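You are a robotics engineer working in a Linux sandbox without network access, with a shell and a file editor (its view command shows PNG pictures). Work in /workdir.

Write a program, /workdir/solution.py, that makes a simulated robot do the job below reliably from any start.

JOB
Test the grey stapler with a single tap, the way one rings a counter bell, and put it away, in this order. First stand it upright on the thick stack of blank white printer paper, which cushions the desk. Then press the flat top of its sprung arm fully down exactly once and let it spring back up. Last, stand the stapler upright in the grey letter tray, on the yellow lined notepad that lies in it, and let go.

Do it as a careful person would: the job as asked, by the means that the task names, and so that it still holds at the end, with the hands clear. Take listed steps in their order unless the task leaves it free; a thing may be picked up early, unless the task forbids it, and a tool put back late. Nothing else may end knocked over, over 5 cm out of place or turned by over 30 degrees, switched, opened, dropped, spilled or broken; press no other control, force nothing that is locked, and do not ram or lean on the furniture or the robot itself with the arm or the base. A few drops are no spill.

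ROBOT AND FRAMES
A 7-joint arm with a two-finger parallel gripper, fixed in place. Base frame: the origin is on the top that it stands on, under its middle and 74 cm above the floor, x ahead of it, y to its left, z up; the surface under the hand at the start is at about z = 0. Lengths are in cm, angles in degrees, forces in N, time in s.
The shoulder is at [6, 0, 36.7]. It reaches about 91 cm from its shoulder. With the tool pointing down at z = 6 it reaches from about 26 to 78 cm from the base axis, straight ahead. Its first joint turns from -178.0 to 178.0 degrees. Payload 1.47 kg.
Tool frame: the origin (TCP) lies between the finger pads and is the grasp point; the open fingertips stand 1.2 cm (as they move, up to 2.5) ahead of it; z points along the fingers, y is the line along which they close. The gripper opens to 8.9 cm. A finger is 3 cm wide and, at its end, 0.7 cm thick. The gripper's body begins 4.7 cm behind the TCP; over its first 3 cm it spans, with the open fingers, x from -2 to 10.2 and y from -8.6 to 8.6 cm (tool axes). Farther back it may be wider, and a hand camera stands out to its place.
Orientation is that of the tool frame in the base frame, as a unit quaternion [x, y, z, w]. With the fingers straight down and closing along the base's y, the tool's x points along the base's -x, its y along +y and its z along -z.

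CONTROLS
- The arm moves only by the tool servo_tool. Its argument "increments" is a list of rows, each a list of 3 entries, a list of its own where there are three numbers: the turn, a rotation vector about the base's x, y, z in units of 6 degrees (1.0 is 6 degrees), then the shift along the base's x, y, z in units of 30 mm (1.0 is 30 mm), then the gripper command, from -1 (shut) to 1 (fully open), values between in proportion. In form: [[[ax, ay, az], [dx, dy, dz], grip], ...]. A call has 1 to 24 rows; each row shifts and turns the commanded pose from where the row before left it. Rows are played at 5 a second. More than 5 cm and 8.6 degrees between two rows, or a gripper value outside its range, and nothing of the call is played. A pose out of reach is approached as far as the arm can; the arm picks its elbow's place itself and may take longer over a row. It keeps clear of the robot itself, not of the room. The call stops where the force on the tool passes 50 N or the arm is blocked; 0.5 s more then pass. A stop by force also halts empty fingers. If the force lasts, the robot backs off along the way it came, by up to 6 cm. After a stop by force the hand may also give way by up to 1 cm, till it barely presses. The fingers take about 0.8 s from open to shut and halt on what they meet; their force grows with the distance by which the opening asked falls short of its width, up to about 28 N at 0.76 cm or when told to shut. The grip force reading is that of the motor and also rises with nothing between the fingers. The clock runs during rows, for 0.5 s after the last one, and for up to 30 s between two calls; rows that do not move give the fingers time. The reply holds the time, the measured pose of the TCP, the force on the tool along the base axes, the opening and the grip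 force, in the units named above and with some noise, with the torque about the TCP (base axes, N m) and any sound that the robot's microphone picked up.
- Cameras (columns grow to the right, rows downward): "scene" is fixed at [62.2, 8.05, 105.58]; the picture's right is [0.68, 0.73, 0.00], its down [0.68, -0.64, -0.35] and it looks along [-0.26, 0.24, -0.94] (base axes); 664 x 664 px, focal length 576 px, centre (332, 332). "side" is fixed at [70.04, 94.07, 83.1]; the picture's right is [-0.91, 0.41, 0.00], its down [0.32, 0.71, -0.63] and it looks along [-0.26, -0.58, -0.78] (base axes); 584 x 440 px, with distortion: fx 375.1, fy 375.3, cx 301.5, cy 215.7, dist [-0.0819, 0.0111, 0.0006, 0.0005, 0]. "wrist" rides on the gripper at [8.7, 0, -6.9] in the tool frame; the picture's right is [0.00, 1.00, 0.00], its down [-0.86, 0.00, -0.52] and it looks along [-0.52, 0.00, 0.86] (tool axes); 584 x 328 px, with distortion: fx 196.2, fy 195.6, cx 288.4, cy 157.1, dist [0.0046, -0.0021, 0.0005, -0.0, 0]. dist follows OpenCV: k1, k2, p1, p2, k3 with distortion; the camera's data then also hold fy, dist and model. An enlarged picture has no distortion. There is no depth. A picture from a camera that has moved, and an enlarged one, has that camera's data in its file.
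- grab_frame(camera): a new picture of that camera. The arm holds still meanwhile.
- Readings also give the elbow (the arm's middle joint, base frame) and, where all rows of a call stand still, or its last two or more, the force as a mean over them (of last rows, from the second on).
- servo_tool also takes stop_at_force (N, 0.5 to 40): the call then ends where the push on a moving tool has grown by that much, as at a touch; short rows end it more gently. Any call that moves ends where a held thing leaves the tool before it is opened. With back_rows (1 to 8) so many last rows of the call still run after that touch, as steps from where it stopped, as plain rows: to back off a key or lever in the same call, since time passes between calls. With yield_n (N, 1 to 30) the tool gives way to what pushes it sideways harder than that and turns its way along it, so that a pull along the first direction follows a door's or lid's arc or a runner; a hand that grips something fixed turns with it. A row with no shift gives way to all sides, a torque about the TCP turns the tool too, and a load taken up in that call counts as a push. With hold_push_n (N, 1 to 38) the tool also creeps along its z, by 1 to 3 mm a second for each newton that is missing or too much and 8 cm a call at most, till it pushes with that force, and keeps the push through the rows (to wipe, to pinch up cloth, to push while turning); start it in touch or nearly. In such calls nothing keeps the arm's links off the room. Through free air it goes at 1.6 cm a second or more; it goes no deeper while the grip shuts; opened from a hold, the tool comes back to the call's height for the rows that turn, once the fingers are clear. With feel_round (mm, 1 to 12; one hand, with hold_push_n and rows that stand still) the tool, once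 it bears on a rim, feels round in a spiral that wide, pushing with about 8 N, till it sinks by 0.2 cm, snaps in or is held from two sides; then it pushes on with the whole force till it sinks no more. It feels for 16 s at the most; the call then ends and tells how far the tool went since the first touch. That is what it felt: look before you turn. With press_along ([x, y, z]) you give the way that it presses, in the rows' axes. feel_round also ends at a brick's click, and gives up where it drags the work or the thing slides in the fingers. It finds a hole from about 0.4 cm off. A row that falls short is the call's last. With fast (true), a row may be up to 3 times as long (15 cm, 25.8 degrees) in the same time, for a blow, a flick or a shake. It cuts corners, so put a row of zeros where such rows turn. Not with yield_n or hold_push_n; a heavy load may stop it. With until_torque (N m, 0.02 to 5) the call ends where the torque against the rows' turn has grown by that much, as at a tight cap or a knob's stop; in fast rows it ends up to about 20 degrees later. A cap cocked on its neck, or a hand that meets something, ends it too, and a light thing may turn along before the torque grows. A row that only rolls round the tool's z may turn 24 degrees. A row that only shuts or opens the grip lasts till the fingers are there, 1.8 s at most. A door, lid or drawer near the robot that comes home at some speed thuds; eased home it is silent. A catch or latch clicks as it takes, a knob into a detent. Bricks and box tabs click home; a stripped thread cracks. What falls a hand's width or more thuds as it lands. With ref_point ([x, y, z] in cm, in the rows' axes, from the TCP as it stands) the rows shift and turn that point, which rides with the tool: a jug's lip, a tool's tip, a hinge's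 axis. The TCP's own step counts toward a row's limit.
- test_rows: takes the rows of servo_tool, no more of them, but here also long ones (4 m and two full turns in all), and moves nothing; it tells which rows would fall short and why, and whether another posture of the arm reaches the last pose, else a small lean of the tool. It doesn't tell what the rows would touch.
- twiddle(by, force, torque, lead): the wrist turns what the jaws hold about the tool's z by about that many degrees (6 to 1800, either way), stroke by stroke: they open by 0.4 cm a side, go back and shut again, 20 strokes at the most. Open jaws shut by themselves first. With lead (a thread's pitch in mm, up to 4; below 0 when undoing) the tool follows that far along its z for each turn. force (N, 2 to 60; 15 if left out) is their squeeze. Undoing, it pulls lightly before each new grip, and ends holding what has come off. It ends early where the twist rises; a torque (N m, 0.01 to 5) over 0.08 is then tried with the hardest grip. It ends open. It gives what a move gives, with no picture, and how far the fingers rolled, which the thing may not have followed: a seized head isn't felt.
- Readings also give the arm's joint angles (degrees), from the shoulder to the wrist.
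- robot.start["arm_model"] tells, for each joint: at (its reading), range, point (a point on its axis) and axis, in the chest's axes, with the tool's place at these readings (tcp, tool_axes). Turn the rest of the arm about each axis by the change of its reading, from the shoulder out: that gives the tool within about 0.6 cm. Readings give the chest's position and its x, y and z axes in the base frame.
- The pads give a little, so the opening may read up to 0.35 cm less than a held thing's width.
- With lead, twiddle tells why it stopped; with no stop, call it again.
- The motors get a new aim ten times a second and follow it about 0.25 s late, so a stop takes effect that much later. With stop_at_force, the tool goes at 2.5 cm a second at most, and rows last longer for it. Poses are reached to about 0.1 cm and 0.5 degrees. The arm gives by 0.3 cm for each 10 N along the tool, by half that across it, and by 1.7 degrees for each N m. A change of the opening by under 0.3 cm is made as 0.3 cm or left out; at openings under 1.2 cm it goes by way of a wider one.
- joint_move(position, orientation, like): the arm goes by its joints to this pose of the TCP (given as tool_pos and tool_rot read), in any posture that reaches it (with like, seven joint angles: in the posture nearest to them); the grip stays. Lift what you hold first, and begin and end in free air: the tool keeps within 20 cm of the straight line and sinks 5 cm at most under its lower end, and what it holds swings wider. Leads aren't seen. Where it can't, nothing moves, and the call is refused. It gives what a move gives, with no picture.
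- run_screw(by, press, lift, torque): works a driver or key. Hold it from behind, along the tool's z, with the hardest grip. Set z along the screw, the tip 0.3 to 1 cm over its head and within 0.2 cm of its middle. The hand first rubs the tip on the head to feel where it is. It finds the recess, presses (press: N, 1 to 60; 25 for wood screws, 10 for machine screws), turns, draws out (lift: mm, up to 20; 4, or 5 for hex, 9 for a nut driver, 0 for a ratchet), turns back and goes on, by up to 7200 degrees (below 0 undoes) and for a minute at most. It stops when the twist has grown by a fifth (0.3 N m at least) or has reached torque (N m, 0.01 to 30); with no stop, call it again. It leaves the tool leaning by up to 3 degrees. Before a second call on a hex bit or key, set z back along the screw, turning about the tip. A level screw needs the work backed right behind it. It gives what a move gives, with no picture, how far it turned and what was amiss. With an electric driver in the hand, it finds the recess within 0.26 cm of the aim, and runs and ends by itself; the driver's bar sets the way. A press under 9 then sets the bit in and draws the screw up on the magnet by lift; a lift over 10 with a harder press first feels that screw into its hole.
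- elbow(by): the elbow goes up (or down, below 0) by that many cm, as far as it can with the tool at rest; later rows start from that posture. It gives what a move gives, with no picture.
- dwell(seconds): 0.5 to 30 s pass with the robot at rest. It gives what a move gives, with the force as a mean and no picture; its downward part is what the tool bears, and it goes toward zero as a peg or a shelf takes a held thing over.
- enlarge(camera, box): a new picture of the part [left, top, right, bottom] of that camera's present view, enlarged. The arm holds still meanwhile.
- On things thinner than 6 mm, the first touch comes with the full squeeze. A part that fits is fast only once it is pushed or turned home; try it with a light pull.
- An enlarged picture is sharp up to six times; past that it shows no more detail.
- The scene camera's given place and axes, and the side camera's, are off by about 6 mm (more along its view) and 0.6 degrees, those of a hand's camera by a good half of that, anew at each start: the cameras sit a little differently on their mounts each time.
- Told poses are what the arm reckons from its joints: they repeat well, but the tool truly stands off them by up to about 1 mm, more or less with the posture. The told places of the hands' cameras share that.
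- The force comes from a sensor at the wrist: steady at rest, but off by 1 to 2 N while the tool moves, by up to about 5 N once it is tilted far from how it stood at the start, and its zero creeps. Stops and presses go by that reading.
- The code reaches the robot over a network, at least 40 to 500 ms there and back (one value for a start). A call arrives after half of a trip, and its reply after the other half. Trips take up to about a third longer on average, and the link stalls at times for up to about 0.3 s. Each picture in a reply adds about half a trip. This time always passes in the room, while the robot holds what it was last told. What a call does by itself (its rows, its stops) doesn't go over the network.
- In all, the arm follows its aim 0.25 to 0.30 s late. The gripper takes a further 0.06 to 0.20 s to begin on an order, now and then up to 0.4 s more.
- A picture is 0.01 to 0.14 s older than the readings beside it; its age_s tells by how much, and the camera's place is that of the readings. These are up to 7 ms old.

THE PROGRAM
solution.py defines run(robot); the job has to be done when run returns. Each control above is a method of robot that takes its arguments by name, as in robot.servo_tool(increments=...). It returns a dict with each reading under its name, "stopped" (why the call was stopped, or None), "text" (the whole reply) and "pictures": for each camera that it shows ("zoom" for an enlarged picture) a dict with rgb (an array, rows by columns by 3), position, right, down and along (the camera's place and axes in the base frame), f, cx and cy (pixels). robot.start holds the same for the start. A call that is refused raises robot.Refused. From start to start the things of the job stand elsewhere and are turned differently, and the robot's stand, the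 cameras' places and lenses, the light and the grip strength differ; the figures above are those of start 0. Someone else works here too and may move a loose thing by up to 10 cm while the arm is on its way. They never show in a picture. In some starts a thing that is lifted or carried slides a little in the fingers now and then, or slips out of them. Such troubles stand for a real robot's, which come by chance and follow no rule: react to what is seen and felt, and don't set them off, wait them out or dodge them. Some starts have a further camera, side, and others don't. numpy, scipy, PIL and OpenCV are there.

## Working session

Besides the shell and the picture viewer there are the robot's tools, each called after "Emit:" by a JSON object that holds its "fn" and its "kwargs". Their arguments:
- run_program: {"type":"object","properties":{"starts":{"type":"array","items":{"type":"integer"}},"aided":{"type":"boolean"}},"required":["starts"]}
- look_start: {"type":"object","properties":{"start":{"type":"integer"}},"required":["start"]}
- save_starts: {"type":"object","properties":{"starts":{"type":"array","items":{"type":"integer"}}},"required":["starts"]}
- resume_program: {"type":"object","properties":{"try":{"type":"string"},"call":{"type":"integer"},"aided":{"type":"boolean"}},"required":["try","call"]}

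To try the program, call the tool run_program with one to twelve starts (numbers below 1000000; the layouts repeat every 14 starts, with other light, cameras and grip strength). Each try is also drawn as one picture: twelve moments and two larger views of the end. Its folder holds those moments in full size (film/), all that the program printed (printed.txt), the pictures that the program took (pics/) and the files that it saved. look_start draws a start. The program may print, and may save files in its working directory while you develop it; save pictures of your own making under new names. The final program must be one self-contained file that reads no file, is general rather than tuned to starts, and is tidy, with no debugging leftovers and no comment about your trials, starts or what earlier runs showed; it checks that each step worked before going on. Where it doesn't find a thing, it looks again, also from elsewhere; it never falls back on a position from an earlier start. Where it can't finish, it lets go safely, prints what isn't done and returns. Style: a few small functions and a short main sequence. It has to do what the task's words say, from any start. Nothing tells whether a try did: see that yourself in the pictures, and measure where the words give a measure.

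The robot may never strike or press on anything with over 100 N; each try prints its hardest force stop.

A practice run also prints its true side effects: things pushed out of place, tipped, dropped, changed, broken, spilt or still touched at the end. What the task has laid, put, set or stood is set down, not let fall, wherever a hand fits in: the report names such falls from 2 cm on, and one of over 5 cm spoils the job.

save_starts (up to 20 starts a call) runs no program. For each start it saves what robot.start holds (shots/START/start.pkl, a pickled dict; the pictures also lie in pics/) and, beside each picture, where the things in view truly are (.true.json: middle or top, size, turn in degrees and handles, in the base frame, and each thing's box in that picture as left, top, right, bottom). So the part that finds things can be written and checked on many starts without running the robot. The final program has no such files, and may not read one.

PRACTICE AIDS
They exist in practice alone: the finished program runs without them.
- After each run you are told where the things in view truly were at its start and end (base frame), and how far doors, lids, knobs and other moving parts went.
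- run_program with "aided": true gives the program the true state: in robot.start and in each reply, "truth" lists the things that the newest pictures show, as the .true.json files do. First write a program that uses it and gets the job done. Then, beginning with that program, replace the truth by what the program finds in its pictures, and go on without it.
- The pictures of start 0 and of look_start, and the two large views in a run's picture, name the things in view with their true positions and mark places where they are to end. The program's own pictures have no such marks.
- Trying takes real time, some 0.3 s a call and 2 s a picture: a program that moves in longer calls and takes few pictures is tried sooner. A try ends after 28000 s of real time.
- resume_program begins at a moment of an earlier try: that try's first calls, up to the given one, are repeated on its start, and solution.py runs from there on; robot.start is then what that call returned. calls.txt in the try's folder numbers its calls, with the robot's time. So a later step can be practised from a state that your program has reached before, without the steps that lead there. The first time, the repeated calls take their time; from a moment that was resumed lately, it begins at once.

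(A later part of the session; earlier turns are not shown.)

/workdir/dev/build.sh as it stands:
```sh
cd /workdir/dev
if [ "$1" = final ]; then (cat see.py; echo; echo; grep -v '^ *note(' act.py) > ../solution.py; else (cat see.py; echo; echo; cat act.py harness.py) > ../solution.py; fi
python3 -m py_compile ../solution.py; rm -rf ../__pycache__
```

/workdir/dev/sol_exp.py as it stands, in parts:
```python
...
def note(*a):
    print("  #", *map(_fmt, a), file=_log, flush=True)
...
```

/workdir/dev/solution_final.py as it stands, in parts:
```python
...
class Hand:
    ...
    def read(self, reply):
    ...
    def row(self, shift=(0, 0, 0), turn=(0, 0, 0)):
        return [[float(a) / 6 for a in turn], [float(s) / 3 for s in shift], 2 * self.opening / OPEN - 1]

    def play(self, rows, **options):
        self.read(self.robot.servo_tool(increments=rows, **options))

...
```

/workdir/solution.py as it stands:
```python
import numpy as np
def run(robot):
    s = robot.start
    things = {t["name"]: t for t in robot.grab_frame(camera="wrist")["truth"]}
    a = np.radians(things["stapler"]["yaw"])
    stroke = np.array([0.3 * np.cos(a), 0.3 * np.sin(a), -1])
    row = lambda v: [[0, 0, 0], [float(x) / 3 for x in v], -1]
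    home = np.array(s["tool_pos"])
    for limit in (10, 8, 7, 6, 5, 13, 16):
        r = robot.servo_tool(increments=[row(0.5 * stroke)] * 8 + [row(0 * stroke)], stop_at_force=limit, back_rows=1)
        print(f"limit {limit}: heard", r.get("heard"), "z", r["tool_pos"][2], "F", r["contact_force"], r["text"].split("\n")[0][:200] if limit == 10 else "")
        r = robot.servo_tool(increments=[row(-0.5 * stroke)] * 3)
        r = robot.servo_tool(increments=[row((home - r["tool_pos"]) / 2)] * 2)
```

Emit:
{"fn": "resume_program", "kwargs": {"try": "033_start105", "call": 54, "aided": true}}

```text
start 105: the program ran to its end; ended at 111 s after 22 calls; force stops 0; side effects: none; picture: runs/041_start105/film.png
truly, at the start (base frame, cm): stapler middle [51.5, 8.8, 1.6], turned -147.0 degrees; printer paper stack middle [53.7, -6.9, 0.6], turned 87.0 degrees; stapler arm middle [51.4, 8.7, 4.1], turned to -0.0 degrees (shut 0.0, open 9.0); letter tray top [90.0, -5.0, 0.4], turned 180.0 degrees
truly, at the end (base frame, cm): stapler middle [53.5, -7.0, 2.8], turned 177.0 degrees; printer paper stack middle [53.4, -6.9, 0.6], turned 86.0 degrees; stapler arm middle [53.4, -7.0, 5.3], turned to -0.0 degrees (shut 0.0, open 9.0); letter tray top [90.0, -5.0, 0.4], turned 180.0 degrees; control key middle [56.1, -25.2, 0.6], slid to -0.0 (shut 0.0, open 0.1); function key middle [53.9, -25.4, 0.6], slid to -0.0 (shut 0.0, open 0.1); left shift key middle [55.3, -27.1, 0.7], slid to -0.0 (shut 0.0, open 0.1); letter z key middle [52.2, -27.4, 0.7], slid to -0.0 (shut 0.0, open 0.1); caps lock key middle [55.9, -29.0, 0.8], slid to -0.0 (shut 0.0, open 0.1); letter a key middle [53.3, -29.2, 0.8], slid to -0.0 (shut 0.0, open 0.1); booklet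 middle [43.1, -24.4, 0.7], its own corners [[30.5, -23.9, 0.3], [30.8, -24.6, 0.5], [48.6, -13.4, 0.0], [48.3, -12.8, 0.0]], 52% lying open; letter s key middle [51.4, -29.4, 0.8], slid to -0.0 (shut 0.0, open 0.1); tab key middle [56.3, -30.9, 0.9], slid to -0.0 (shut 0.0, open 0.1); letter d key middle [49.5, -29.6, 0.8], slid to -0.0 (shut 0.0, open 0.1); letter q key middle [54.0, -31.1, 0.9], slid to -0.0 (shut 0.0, open 0.1); note sheet middle [41.7, -25.2, 0.9], its own corners [[31.0, -23.6, 0.3], [37.5, -35.3, 1.2], [52.5, -26.9, 1.1], [46.0, -15.2, 0.1]], 100% lying open
truly, parts that move: stapler arm turns from 0 (shut) to 9 (open) degrees: -0 at the start, -0 to 7.9 on the way, -0 at the end; control key slides from 0 (shut) to 1 (open) mm: -0 at the start, -0 to -0 on the way, -0 at the end; function key slides from 0 (shut) to 1 (open) mm: -0 at the start, -0 to -0 on the way, -0 at the end; left shift key slides from 0 (shut) to 1 (open) mm: -0 at the start, -0 to -0 on the way, -0 at the end; caps lock key slides from 0 (shut) to 1 (open) mm: -0 at the start, -0 to -0 on the way, -0 at the end; tab key slides from 0 (shut) to 1 (open) mm: -0 at the start, -0 to -0 on the way, -0 at the end; letter z key slides from 0 (shut) to 1 (open) mm: -0 at the start, -0 to -0 on the way, -0 at the end; grave key slides from 0 (shut) to 1 (open) mm: -0 at the start, -0 to -0 on the way, -0 at the end
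limit 10: heard thud z 8.37 F [-1.2, 0.4, 4.0] time: 75.8
limit 8: heard thud z 8.56 F [1.2, -0.7, 4.4] 
limit 7: heard thud z 8.58 F [0.4, -0.1, 4.3] 
limit 6: heard thud z 8.69 F [-0.3, 0.3, 3.7] 
limit 5: heard None z 8.93 F [1.0, -0.3, 3.0] 
limit 13: heard thud z 8.48 F [0.5, -0.2, 4.4] 
limit 16: heard thud z 8.57 F [1.5, 0.7, 4.2]
```

```bash
cd /workdir; cp dev/solution_final.py solution.py; grep -h "^  # tap" runs/02[4-9]*/log.txt runs/03[0-2]*/log.txt | cut -c1-60 | awk '{printf "%s | ", $0}'; echo; grep -n -A22 "^def press" dev/act.py; grep -n "^TAP_SPOT" -B6 dev/act.py
```

```text
  # tap 2.29 thud |   # tap 2.33 thud |   # tap 2.28 thud |   # tap 2.3 thud |   # tap 2.23 thud |   # tap 2.42 thud |   # tap 2.38 thud |   # tap 2.36 thud |   # tap 2.42 thud |   # tap 2.3 thud |   # tap 2.25 thud |   # tap 2.41 thud | 
470:def press(hand, desk):
471-    """Presses the arm down and lifts the fingers in one stroke; tells whether its stop was heard or felt."""
472-    heading = axis_heading(desk[STAPLER])
473-    for opening in (AROUND, SHUT):
474-        stapler = desk[STAPLER]
475-        over = stapler.pos + stapler.rot @ TAP_SPOT + (FINGERTIP + 1.0) * UP
476-        hand.grip(opening)
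477-        if not (hand.move(over, heading, 0) and still_there(hand, desk)):
478-            return False
479-    stroke = 0.3 * stapler.rot[:, 0] - UP
480-    hand.play([hand.row(0.5 * stroke)] * 8 + [hand.row(-1.5 * stroke)] * 3, stop_at_force=10, back_rows=3)
481-    depth = over[2] + 3 * 1.5 - hand.pos[2]
482-    note("tap", round(depth, 2), hand.reply.get("heard"))
483-    return "thud" in str(hand.reply.get("heard")) or 1.9 < depth < 3.2
484-
485-
486-def tap(hand, desk):
487-    """Taps the stapler on the paper; if it has been moved before the stroke, it is found or stood there again."""
488-    for _ in range(4):
489-        if press(hand, desk):
490-            return
491-        if not stands_on(hand, desk, PAPER):
492-            stand_on(hand, desk, PAPER)
2-
3-OPEN, AROUND, SHUT = 8.9, 6.0, 0.0    # finger openings
4-FINGERTIP = 2.6                       # of shut fingers, ahead of the TCP
5-CLEAR = 18.0                          # height of the TCP at which the hand passes over all that is on the desk
6-GRIP_HEIGHT = 4.2                     # of the grasp point over the stapler's foot
7-LOW, HIGH = 4.7, 10.0                 # carrying heights of the foot, for the paper and for the tray's wall
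8:TAP_SPOT = np.array([4.0, 0.0, 5.6])  # the flat top of the arm, in the stapler's axes
```

```bash
cd /workdir/dev; cp act.py act_v5.py; python3 - <<'E'
s=open('act.py').read()
s=s.replace('''    """Presses the arm down and lifts the fingers in one stroke; tells whether its stop was heard or felt."""
''','''    """Presses the arm down to its stop and lifts the fingers in one stroke; tells whether the tap has been made.

    The push that ends the stroke is well above the spring's. A thud alone may be the arm springing back.
    """
''')
s=s.replace('''    hand.play([hand.row(0.5 * stroke)] * 8 + [hand.row(-1.5 * stroke)] * 3, stop_at_force=10, back_rows=3)
    depth = over[2] + 3 * 1.5 - hand.pos[2]
    note("tap", round(depth, 2), hand.reply.get("heard"))
    return "thud" in str(hand.reply.get("heard")) or 1.9 < depth < 3.2
''','''    hand.play([hand.row(0.5 * stroke)] * 9 + [hand.row(-1.5 * stroke)] * 3, stop_at_force=12, back_rows=3)
    depth = over[2] + 3 * 1.5 - hand.pos[2]
    note("tap", round(depth, 2), hand.reply.get("heard"))
    at_stop, heard = 2.0 < depth < 3.2, "thud" in str(hand.reply.get("heard"))
    if heard and not at_stop:
        print("The arm was heard but its stop was not felt: the tap may have been short. It is not repeated.")
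    return at_stop or heard
''')
open('act.py','w').write(s)
E
sh build.sh final; cd ..; diff dev/solution_final.py solution.py; cp solution.py dev/solution_final.py; awk 'length>120' solution.py | wc -l
```

```text
837c837,840
<     """Presses the arm down and lifts the fingers in one stroke; tells whether its stop was heard or felt."""
---
>     """Presses the arm down to its stop and lifts the fingers in one stroke; tells whether the tap has been made.
> 
>     The push that ends the stroke is well above the spring's. A thud alone may be the arm springing back.
>     """
846c849
<     hand.play([hand.row(0.5 * stroke)] * 8 + [hand.row(-1.5 * stroke)] * 3, stop_at_force=10, back_rows=3)
---
>     hand.play([hand.row(0.5 * stroke)] * 9 + [hand.row(-1.5 * stroke)] * 3, stop_at_force=12, back_rows=3)
848c851,854
<     return "thud" in str(hand.reply.get("heard")) or 1.9 < depth < 3.2
---
>     at_stop, heard = 2.0 < depth < 3.2, "thud" in str(hand.reply.get("heard"))
>     if heard and not at_stop:
>         print("The arm was heard but its stop was not felt: the tap may have been short. It is not repeated.")
>     return at_stop or heard
0
```

Emit:
{"fn": "run_program", "kwargs": {"starts": [114,115,116,117,118,119,120]}}

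```text
start 114: the program ran to its end; ended at 119 s after 82 calls; force stops 0; side effects: none; picture: runs/042_start114/film.png
truly, at the start (base frame, cm): stapler middle [43.6, 43.0, 1.6], turned -27.0 degrees; printer paper stack middle [36.9, 22.1, 0.6], turned -35.0 degrees; stapler arm middle [43.7, 42.9, 4.1], turned to -0.0 degrees (shut 0.0, open 9.0); letter tray top [63.6, 49.5, 0.4], turned -135.0 degrees
truly, at the end (base frame, cm): stapler middle [62.7, 50.9, 2.8], turned 48.0 degrees; printer paper stack middle [36.9, 22.1, 0.6], turned -35.0 degrees; stapler arm middle [62.8, 51.0, 5.3], turned to -0.0 degrees (shut 0.0, open 9.0); letter tray top [63.6, 49.5, 0.4], turned -135.0 degrees; letter tray middle [63.6, 49.5, 3.3], turned -135.0 degrees; notepad middle [62.9, 50.2, 0.8], turned -132.0 degrees; calculator middle [89.4, 51.3, 1.0], turned -127.0 degrees; control key middle [53.9, 11.3, 0.6], slid to -0.0 (shut 0.0, open 0.1); sticky notes middle [91.9, 37.5, 0.5], turned -140.0 degrees; function key middle [52.5, 9.6, 0.6], slid to -0.0 (shut 0.0, open 0.1); left shift key middle [54.7, 9.3, 0.7], slid to -0.0 (shut 0.0, open 0.1); caps lock key middle [56.5, 8.5, 0.8], slid to -0.0 (shut 0.0, open 0.1); tab key middle [58.1, 7.4, 0.9], slid to -0.0 (shut 0.0, open 0.1); letter z key middle [52.8, 6.9, 0.7], slid to -0.0 (shut 0.0, open 0.1); grave key middle [59.9, 6.6, 1.0], slid to -0.0 (shut 0.0, open 0.1); letter a key middle [54.8, 6.5, 0.8], slid to -0.0 (shut 0.0, open 0.1)
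truly, parts that move: stapler arm turns from 0 (shut) to 9 (open) degrees: -0 at the start, -0 to 0.7 on the way, -0 at the end; control key slides from 0 (shut) to 1 (open) mm: -0 at the start, -0 to -0 on the way, -0 at the end; function key slides from 0 (shut) to 1 (open) mm: -0 at the start, -0 to -0 on the way, -0 at the end; left shift key slides from 0 (shut) to 1 (open) mm: -0 at the start, -0 to -0 on the way, -0 at the end; caps lock key slides from 0 (shut) to 1 (open) mm: -0 at the start, -0 to -0 on the way, -0 at the end; tab key slides from 0 (shut) to 1 (open) mm: -0 at the start, -0 to -0 on the way, -0 at the end; letter z key slides from 0 (shut) to 1 (open) mm: -0 at the start, -0 to -0 on the way, -0 at the end; grave key slides from 0 (shut) to 1 (open) mm: -0 at the start, -0 to -0 on the way, -0 at the end

start 115: the program ran to its end; ended at 109 s after 72 calls; force stops 0; side effects: none; picture: runs/042_start115/film.png
truly, at the start (base frame, cm): stapler middle [29.3, 32.0, 1.6], turned 62.0 degrees; printer paper stack middle [50.1, 37.8, 0.6], turned -130.0 degrees; stapler arm middle [29.4, 32.2, 4.1], turned to -0.0 degrees (shut 0.0, open 9.0); letter tray top [67.2, 53.0, 0.4], turned -135.0 degrees; note sheet middle [47.4, 4.7, 0.9], its own corners [[38.6, -1.7, 0.3], [51.5, -5.4, 1.2], [56.3, 11.1, 1.2], [43.3, 14.8, 0.1]], 100% lying open; booklet middle [47.8, 6.3, 0.7], its own corners [[38.5, -2.3, 0.3], [39.3, -2.5, 0.5], [44.0, 17.9, 0.1], [43.3, 18.1, 0.0]], 52% lying open; letter y key middle [54.0, 1.9, 0.9], slid to -0.0 (shut 0.0, open 0.1); letter f key middle [54.7, 5.6, 0.8], slid to -0.0 (shut 0.0, open 0.1); down arrow key middle [42.7, -2.9, 0.6], slid to -0.0 (shut 0.0, open 0.1);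 letter t key middle [55.3, 3.3, 0.9], slid to -0.0 (shut 0.0, open 0.1); keyboard middle [52.7, 2.3, 0.5], turned -130.0 degrees; up arrow key middle [44.1, -4.1, 0.7], slid to -0.0 (shut 0.0, open 0.1); quote key middle [46.2, -4.6, 0.8], slid to -0.0 (shut 0.0, open 0.1); number eight key middle [53.7, -1.6, 1.0], slid to -0.0 (shut 0.0, open 0.1); number seven key middle [54.9, -0.1, 1.0], slid to -0.0 (shut 0.0, open 0.1); letter d key middle [55.9, 7.1, 0.8], slid to -0.0 (shut 0.0, open 0.1)
truly, at the end (base frame, cm): stapler middle [65.4, 53.8, 2.8], turned 48.0 degrees; printer paper stack middle [50.1, 37.9, 0.6], turned -130.0 degrees; stapler arm middle [65.5, 53.9, 5.3], turned to -0.0 degrees (shut 0.0, open 9.0); letter tray top [67.2, 53.1, 0.4], turned -135.0 degrees; letter tray middle [67.2, 53.1, 3.3], turned -135.0 degrees; notepad middle [66.5, 53.8, 0.8], turned -132.0 degrees; calculator middle [93.0, 54.8, 1.0], turned -127.0 degrees; control key middle [57.4, 14.8, 0.6], slid to -0.0 (shut 0.0, open 0.1); function key middle [56.1, 13.2, 0.6], slid to -0.0 (shut 0.0, open 0.1); left shift key middle [58.3, 12.9, 0.7], slid to -0.0 (shut 0.0, open 0.1); sticky notes middle [95.5, 41.0, 0.5], turned -140.0 degrees; caps lock key middle [60.0, 12.0, 0.8], slid to -0.0 (shut 0.0, open 0.1); tab key middle [61.6, 11.0, 0.9], slid to -0.0 (shut 0.0, open 0.1); letter z key middle [56.3, 10.5, 0.7], slid to -0.0 (shut 0.0, open 0.1); grave key middle [63.4, 10.1, 1.0], slid to -0.0 (shut 0.0, open 0.1); letter a key middle [58.4, 10.0, 0.8], slid to -0.0 (shut 0.0, open 0.1)
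truly, parts that move: stapler arm turns from 0 (shut) to 9 (open) degrees: -0 at the start, -0 to 0.1 on the way, -0 at the end; letter y key slides from 0 (shut) to 1 (open) mm: -0 at the start, -0 to -0 on the way, -0 at the end; letter f key slides from 0 (shut) to 1 (open) mm: -0 at the start, -0 to -0 on the way, -0 at the end; down arrow key slides from 0 (shut) to 1 (open) mm: -0 at the start, -0 to -0 on the way, -0 at the end; letter t key slides from 0 (shut) to 1 (open) mm: -0 at the start, -0 to -0 on the way, -0 at the end; up arrow key slides from 0 (shut) to 1 (open) mm: -0 at the start, -0 to -0 on the way, -0 at the end; quote key slides from 0 (shut) to 1 (open) mm: -0 at the start, -0 to -0 on the way, -0 at the end; number eight key slides from 0 (shut) to 1 (open) mm: -0 at the start, -0 to -0 on the way, -0 at the end

start 116: the program ran to its end; ended at 106 s after 76 calls; force stops 0; side effects: none; picture: runs/042_start116/film.png
truly, at the start (base frame, cm): stapler middle [32.5, 20.3, 1.6], turned -97.0 degrees; printer paper stack middle [49.3, 40.0, 0.6], turned -133.0 degrees; stapler arm middle [32.4, 20.2, 4.1], turned to -0.0 degrees (shut 0.0, open 9.0); letter tray top [67.2, 53.0, 0.4], turned -135.0 degrees; booklet middle [47.8, 6.3, 0.7], its own corners [[38.5, -2.3, 0.3], [39.3, -2.5, 0.5], [44.0, 17.9, 0.1], [43.3, 18.1, 0.0]], 52% lying open
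truly, at the end (base frame, cm): stapler middle [65.7, 53.9, 2.8], turned -132.0 degrees; printer paper stack middle [49.3, 39.9, 0.6], turned -133.0 degrees; stapler arm middle [65.6, 53.8, 5.3], turned to -0.0 degrees (shut 0.0, open 9.0); letter tray top [67.2, 53.0, 0.4], turned -135.0 degrees; letter tray middle [67.2, 53.0, 3.3], turned -135.0 degrees; notepad middle [66.5, 53.7, 0.8], turned -132.0 degrees; calculator middle [93.0, 54.8, 1.0], turned -127.0 degrees; control key middle [57.4, 14.8, 0.6], slid to -0.0 (shut 0.0, open 0.1); function key middle [56.1, 13.1, 0.6], slid to -0.0 (shut 0.0, open 0.1); left shift key middle [58.3, 12.8, 0.7], slid to -0.0 (shut 0.0, open 0.1); sticky notes middle [95.5, 41.0, 0.5], turned -140.0 degrees; caps lock key middle [60.0, 12.0, 0.8], slid to -0.0 (shut 0.0, open 0.1); tab key middle [61.6, 11.0, 0.9], slid to -0.0 (shut 0.0, open 0.1); letter z key middle [56.3, 10.5, 0.7], slid to -0.0 (shut 0.0, open 0.1); grave key middle [63.4, 10.1, 1.0], slid to -0.0 (shut 0.0, open 0.1); letter a key middle [58.4, 10.0, 0.8], slid to -0.0 (shut 0.0, open 0.1)
truly, parts that move: stapler arm turns from 0 (shut) to 9 (open) degrees: -0 at the start, -0 to -0 on the way, -0 at the end; control key slides from 0 (shut) to 1 (open) mm: -0 at the start, -0 to -0 on the way, -0 at the end; function key slides from 0 (shut) to 1 (open) mm: -0 at the start, -0 to -0 on the way, -0 at the end; left shift key slides from 0 (shut) to 1 (open) mm: -0 at the start, -0 to -0 on the way, -0 at the end; caps lock key slides from 0 (shut) to 1 (open) mm: -0 at the start, -0 to -0 on the way, -0 at the end; tab key slides from 0 (shut) to 1 (open) mm: -0 at the start, -0 to -0 on the way, -0 at the end; letter z key slides from 0 (shut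) to 1 (open) mm: -0 at the start, -0 to -0 on the way, -0 at the end; letter a key slides from 0 (shut) to 1 (open) mm: -0 at the start, -0 to -0 on the way, -0 at the end

start 117: the program ran to its end; ended at 99 s after 72 calls; force stops 0; side effects: none; picture: runs/042_start117/film.png
truly, at the start (base frame, cm): stapler middle [31.4, 27.2, 1.6], turned -66.0 degrees; printer paper stack middle [48.6, 34.0, 0.6], turned 131.0 degrees; stapler arm middle [31.4, 27.0, 4.1], turned to -0.0 degrees (shut 0.0, open 9.0); letter tray top [67.2, 53.0, 0.4], turned -135.0 degrees; note sheet middle [47.4, 4.7, 0.9], its own corners [[38.6, -1.7, 0.3], [51.5, -5.4, 1.2], [56.3, 11.1, 1.2], [43.3, 14.8, 0.1]], 100% lying open; booklet middle [47.8, 6.3, 0.7], its own corners [[38.5, -2.3, 0.3], [39.3, -2.5, 0.5], [44.0, 17.9, 0.1], [43.3, 18.1, 0.0]], 52% lying open; letter f key middle [54.7, 5.6, 0.8], slid to -0.0 (shut 0.0, open 0.1); letter y key middle [54.0, 1.9, 0.9], slid to -0.0 (shut 0.0, open 0.1); letter t key middle [55.3, 3.3, 0.9], slid to -0.0 (shut 0.0, open 0.1); letter d key middle [55.9, 7.1, 0.8], slid to -0.0 (shut 0.0, open 0.1); keyboard middle [52.7, 2.3, 0.5], turned -130.0 degrees; letter r key middle [56.5, 4.8, 0.9], slid to -0.0 (shut 0.0, open 0.1); number seven key middle [54.9, -0.1, 1.0], slid to -0.0 (shut 0.0, open 0.1); number eight key middle [53.7, -1.6, 1.0], slid to -0.0 (shut 0.0, open 0.1); number six key middle [56.1, 1.4, 1.0], slid to -0.0 (shut 0.0, open 0.1); up arrow key middle [44.1, -4.1, 0.7], slid to -0.0 (shut 0.0, open 0.1)
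truly, at the end (base frame, cm): stapler middle [65.3, 54.1, 2.8], turned -132.0 degrees; printer paper stack middle [48.6, 34.0, 0.6], turned 131.0 degrees; stapler arm middle [65.2, 54.0, 5.3], turned to -0.0 degrees (shut 0.0, open 9.0); letter tray top [67.2, 53.0, 0.4], turned -135.0 degrees; letter tray middle [67.2, 53.0, 3.3], turned -135.0 degrees; notepad middle [66.5, 53.8, 0.8], turned -132.0 degrees; control key middle [57.4, 14.8, 0.6], slid to -0.0 (shut 0.0, open 0.1); calculator middle [93.0, 54.8, 1.0], turned -127.0 degrees; left shift key middle [58.3, 12.9, 0.7], slid to -0.0 (shut 0.0, open 0.1); caps lock key middle [60.0, 12.0, 0.8], slid to -0.0 (shut 0.0, open 0.1); sticky notes middle [95.5, 41.0, 0.5], turned -140.0 degrees; tab key middle [61.6, 11.0, 0.9], slid to -0.0 (shut 0.0, open 0.1); letter z key middle [56.3, 10.5, 0.7], slid to -0.0 (shut 0.0, open 0.1); grave key middle [63.4, 10.1, 1.0], slid to -0.0 (shut 0.0, open 0.1); letter a key middle [58.4, 10.0, 0.8], slid to -0.0 (shut 0.0, open 0.1); letter q key middle [60.1, 9.2, 0.9], slid to -0.0 (shut 0.0, open 0.1)
truly, parts that move: stapler arm turns from 0 (shut) to 9 (open) degrees: -0 at the start, -0 to -0 on the way, -0 at the end; letter f key slides from 0 (shut) to 1 (open) mm: -0 at the start, -0 to -0 on the way, -0 at the end; letter y key slides from 0 (shut) to 1 (open) mm: -0 at the start, -0 to -0 on the way, -0 at the end; letter t key slides from 0 (shut) to 1 (open) mm: -0 at the start, -0 to -0 on the way, -0 at the end; letter d key slides from 0 (shut) to 1 (open) mm: -0 at the start, -0 to -0 on the way, -0 at the end; letter r key slides from 0 (shut) to 1 (open) mm: -0 at the start, -0 to -0 on the way, -0 at the end; number seven key slides from 0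 (shut) to 1 (open) mm: -0 at the start, -0 to -0 on the way, -0 at the end; number eight key slides from 0 (shut) to 1 (open) mm: -0 at the start, -0 to -0 on the way, -0 at the end

start 118: the program ran to its end; ended at 94 s after 73 calls; force stops 0; side effects: none; picture: runs/042_start118/film.png
truly, at the start (base frame, cm): stapler middle [25.2, 36.1, 1.6], turned -136.0 degrees; printer paper stack middle [38.9, 27.9, 0.6], turned -48.0 degrees; stapler arm middle [25.1, 36.0, 4.1], turned to -0.0 degrees (shut 0.0, open 9.0); letter tray top [63.6, 49.5, 0.4], turned -135.0 degrees
truly, at the end (base frame, cm): stapler middle [62.7, 50.8, 2.8], turned -131.0 degrees; printer paper stack middle [38.9, 27.9, 0.6], turned -48.0 degrees; stapler arm middle [62.6, 50.7, 5.3], turned to -0.0 degrees (shut 0.0, open 9.0); letter tray top [63.6, 49.5, 0.4], turned -135.0 degrees; letter tray middle [63.6, 49.5, 3.3], turned -135.0 degrees; notepad middle [62.9, 50.2, 0.8], turned -132.0 degrees; calculator middle [89.4, 51.3, 1.0], turned -127.0 degrees; control key middle [53.9, 11.3, 0.6], slid to -0.0 (shut 0.0, open 0.1); sticky notes middle [91.9, 37.5, 0.5], turned -140.0 degrees; function key middle [52.5, 9.6, 0.6], slid to -0.0 (shut 0.0, open 0.1); left shift key middle [54.7, 9.3, 0.7], slid to -0.0 (shut 0.0, open 0.1); caps lock key middle [56.5, 8.5, 0.8], slid to -0.0 (shut 0.0, open 0.1); tab key middle [58.1, 7.4, 0.9], slid to -0.0 (shut 0.0, open 0.1); letter z key middle [52.8, 6.9, 0.7], slid to -0.0 (shut 0.0, open 0.1); grave key middle [59.9, 6.6, 1.0], slid to -0.0 (shut 0.0, open 0.1); letter a key middle [54.8, 6.5, 0.8], slid to -0.0 (shut 0.0, open 0.1)
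truly, parts that move: stapler arm turns from 0 (shut) to 9 (open) degrees: -0 at the start, -0 to -0 on the way, -0 at the end; control key slides from 0 (shut) to 1 (open) mm: -0 at the start, -0 to -0 on the way, -0 at the end; function key slides from 0 (shut) to 1 (open) mm: -0 at the start, -0 to -0 on the way, -0 at the end; left shift key slides from 0 (shut) to 1 (open) mm: -0 at the start, -0 to -0 on the way, -0 at the end; caps lock key slides from 0 (shut) to 1 (open) mm: -0 at the start, -0 to -0 on the way, -0 at the end; tab key slides from 0 (shut) to 1 (open) mm: -0 at the start, -0 to -0 on the way, -0 at the end; letter z key slides from 0 (shut) to 1 (open) mm: -0 at the start, -0 to -0 on the way, -0 at the end; grave key slides from 0 (shut) to 1 (open) mm: -0 at the start, -0 to -0 on the way, -0 at the end

start 119: the program ran to its end; ended at 115 s after 82 calls; force stops 0; side effects: none; picture: runs/042_start119/film.png
truly, at the start (base frame, cm): stapler middle [51.5, 8.8, 1.6], turned -147.0 degrees; printer paper stack middle [53.7, -6.9, 0.6], turned 87.0 degrees; stapler arm middle [51.4, 8.7, 4.1], turned to -0.0 degrees (shut 0.0, open 9.0); letter tray top [90.0, -5.0, 0.4], turned 180.0 degrees; booklet middle [43.2, -24.3, 0.7], its own corners [[30.6, -23.9, 0.3], [31.0, -24.6, 0.5], [48.8, -13.5, 0.0], [48.4, -12.8, 0.0]], 52% lying open; note sheet middle [41.9, -25.2, 0.9], its own corners [[31.1, -23.5, 0.3], [37.6, -35.3, 1.2], [52.7, -26.9, 1.2], [46.1, -15.2, 0.1]], 100% lying open; letter z key middle [52.2, -27.4, 0.7], slid to -0.0 (shut 0.0, open 0.1); control key middle [56.1, -25.2, 0.6], slid to -0.0 (shut 0.0, open 0.1); letter f key middle [47.6, -29.7, 0.8], slid to -0.0 (shut 0.0,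 open 0.1); letter d key middle [49.5, -29.6, 0.8], slid to -0.0 (shut 0.0, open 0.1); left shift key middle [55.3, -27.1, 0.7], slid to -0.0 (shut 0.0, open 0.1); letter s key middle [51.4, -29.4, 0.8], slid to -0.0 (shut 0.0, open 0.1); letter a key middle [53.3, -29.2, 0.8], slid to -0.0 (shut 0.0, open 0.1); letter t key middle [46.4, -31.8, 0.9], slid to -0.0 (shut 0.0, open 0.1); letter r key middle [48.3, -31.6, 0.9], slid to -0.0 (shut 0.0, open 0.1); down arrow key middle [33.1, -27.2, 0.6], slid to -0.0 (shut 0.0, open 0.1)
truly, at the end (base frame, cm): stapler middle [88.3, -3.2, 2.8], turned -177.0 degrees; printer paper stack middle [53.7, -6.9, 0.6], turned 87.0 degrees; stapler arm middle [88.2, -3.2, 5.3], turned to -0.0 degrees (shut 0.0, open 9.0); letter tray top [90.0, -5.0, 0.4], turned 180.0 degrees; letter tray middle [90.0, -5.0, 3.3], turned 180.0 degrees; notepad middle [90.0, -4.0, 0.8], turned -177.0 degrees; control key middle [56.1, -25.2, 0.6], slid to -0.0 (shut 0.0, open 0.1); calculator middle [109.5, -22.0, 1.0], turned -172.0 degrees; left shift key middle [55.3, -27.1, 0.7], slid to -0.0 (shut 0.0, open 0.1); caps lock key middle [55.9, -29.0, 0.8], slid to -0.0 (shut 0.0, open 0.1); sticky notes middle [101.5, -33.5, 0.5], turned 175.0 degrees; tab key middle [56.3, -30.9, 0.9], slid to -0.0 (shut 0.0, open 0.1); letter z key middle [52.2, -27.4, 0.7], slid to -0.0 (shut 0.0, open 0.1); grave key middle [57.0, -32.7, 1.0], slid to -0.0 (shut 0.0, open 0.1); letter a key middle [53.3, -29.2, 0.8], slid to -0.0 (shut 0.0, open 0.1); letter q key middle [54.0, -31.1, 0.9], slid to -0.0 (shut 0.0, open 0.1)
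truly, parts that move: stapler arm turns from 0 (shut) to 9 (open) degrees: -0 at the start, -0 to -0 on the way, -0 at the end; letter z key slides from 0 (shut) to 1 (open) mm: -0 at the start, -0 to -0 on the way, -0 at the end; control key slides from 0 (shut) to 1 (open) mm: -0 at the start, -0 to -0 on the way, -0 at the end; letter f key slides from 0 (shut) to 1 (open) mm: -0 at the start, -0 to -0 on the way, -0 at the end; letter d key slides from 0 (shut) to 1 (open) mm: -0 at the start, -0 to -0 on the way, -0 at the end; left shift key slides from 0 (shut) to 1 (open) mm: -0 at the start, -0 to -0 on the way, -0 at the end; letter s key slides from 0 (shut) to 1 (open) mm: -0 at the start, -0 to -0 on the way, -0 at the end; letter a key slides from 0 (shut) to 1 (open) mm: -0 at the start, -0 to -0 on the way, -0 at the end

start 120: the program ran to its end; ended at 112 s after 69 calls; force stops 0; side effects: none; picture: runs/042_start120/film.png
truly, at the start (base frame, cm): stapler middle [44.6, 50.4, 1.6], turned -93.0 degrees; printer paper stack middle [54.4, 37.5, 0.6], turned -45.0 degrees; stapler arm middle [44.6, 50.3, 4.1], turned to -0.0 degrees (shut 0.0, open 9.0); letter tray top [70.7, 56.6, 0.4], turned -135.0 degrees
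truly, at the end (base frame, cm): stapler middle [68.2, 56.3, 2.8], turned -132.0 degrees; printer paper stack middle [54.4, 37.5, 0.6], turned -45.0 degrees; stapler arm middle [68.1, 56.2, 5.3], turned to -0.0 degrees (shut 0.0, open 9.0); letter tray top [70.7, 56.6, 0.4], turned -135.0 degrees; letter tray middle [70.7, 56.6, 3.3], turned -135.0 degrees; notepad middle [70.0, 57.3, 0.8], turned -132.0 degrees; calculator middle [96.5, 58.4, 1.0], turned -127.0 degrees; control key middle [61.0, 18.3, 0.6], slid to -0.0 (shut 0.0, open 0.1); function key middle [59.6, 16.7, 0.6], slid to -0.0 (shut 0.0, open 0.1); left shift key middle [61.8, 16.4, 0.7], slid to -0.0 (shut 0.0, open 0.1); sticky notes middle [99.0, 44.6, 0.5], turned -140.0 degrees; caps lock key middle [63.6, 15.5, 0.8], slid to -0.0 (shut 0.0, open 0.1); tab key middle [65.2, 14.5, 0.9], slid to -0.0 (shut 0.0, open 0.1); letter z key middle [59.8, 14.0, 0.7], slid to -0.0 (shut 0.0, open 0.1); grave key middle [66.9, 13.7, 1.0], slid to -0.0 (shut 0.0, open 0.1); letter a key middle [61.9, 13.5, 0.8], slid to -0.0 (shut 0.0, open 0.1)
truly, parts that move: stapler arm turns from 0 (shut) to 9 (open) degrees: -0 at the start, -0 to 0.1 on the way, -0 at the end; control key slides from 0 (shut) to 1 (open) mm: -0 at the start, -0 to -0 on the way, -0 at the end; function key slides from 0 (shut) to 1 (open) mm: -0 at the start, -0 to -0 on the way, -0 at the end; left shift key slides from 0 (shut) to 1 (open) mm: -0 at the start, -0 to -0 on the way, -0 at the end; caps lock key slides from 0 (shut) to 1 (open) mm: -0 at the start, -0 to -0 on the way, -0 at the end; tab key slides from 0 (shut) to 1 (open) mm: -0 at the start, -0 to -0 on the way, -0 at the end; letter z key slides from 0 (shut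) to 1 (open) mm: -0 at the start, -0 to -0 on the way, -0 at the end; grave key slides from 0 (shut) to 1 (open) mm: -0 at the start, -0 to -0 on the way, -0 at the end
```

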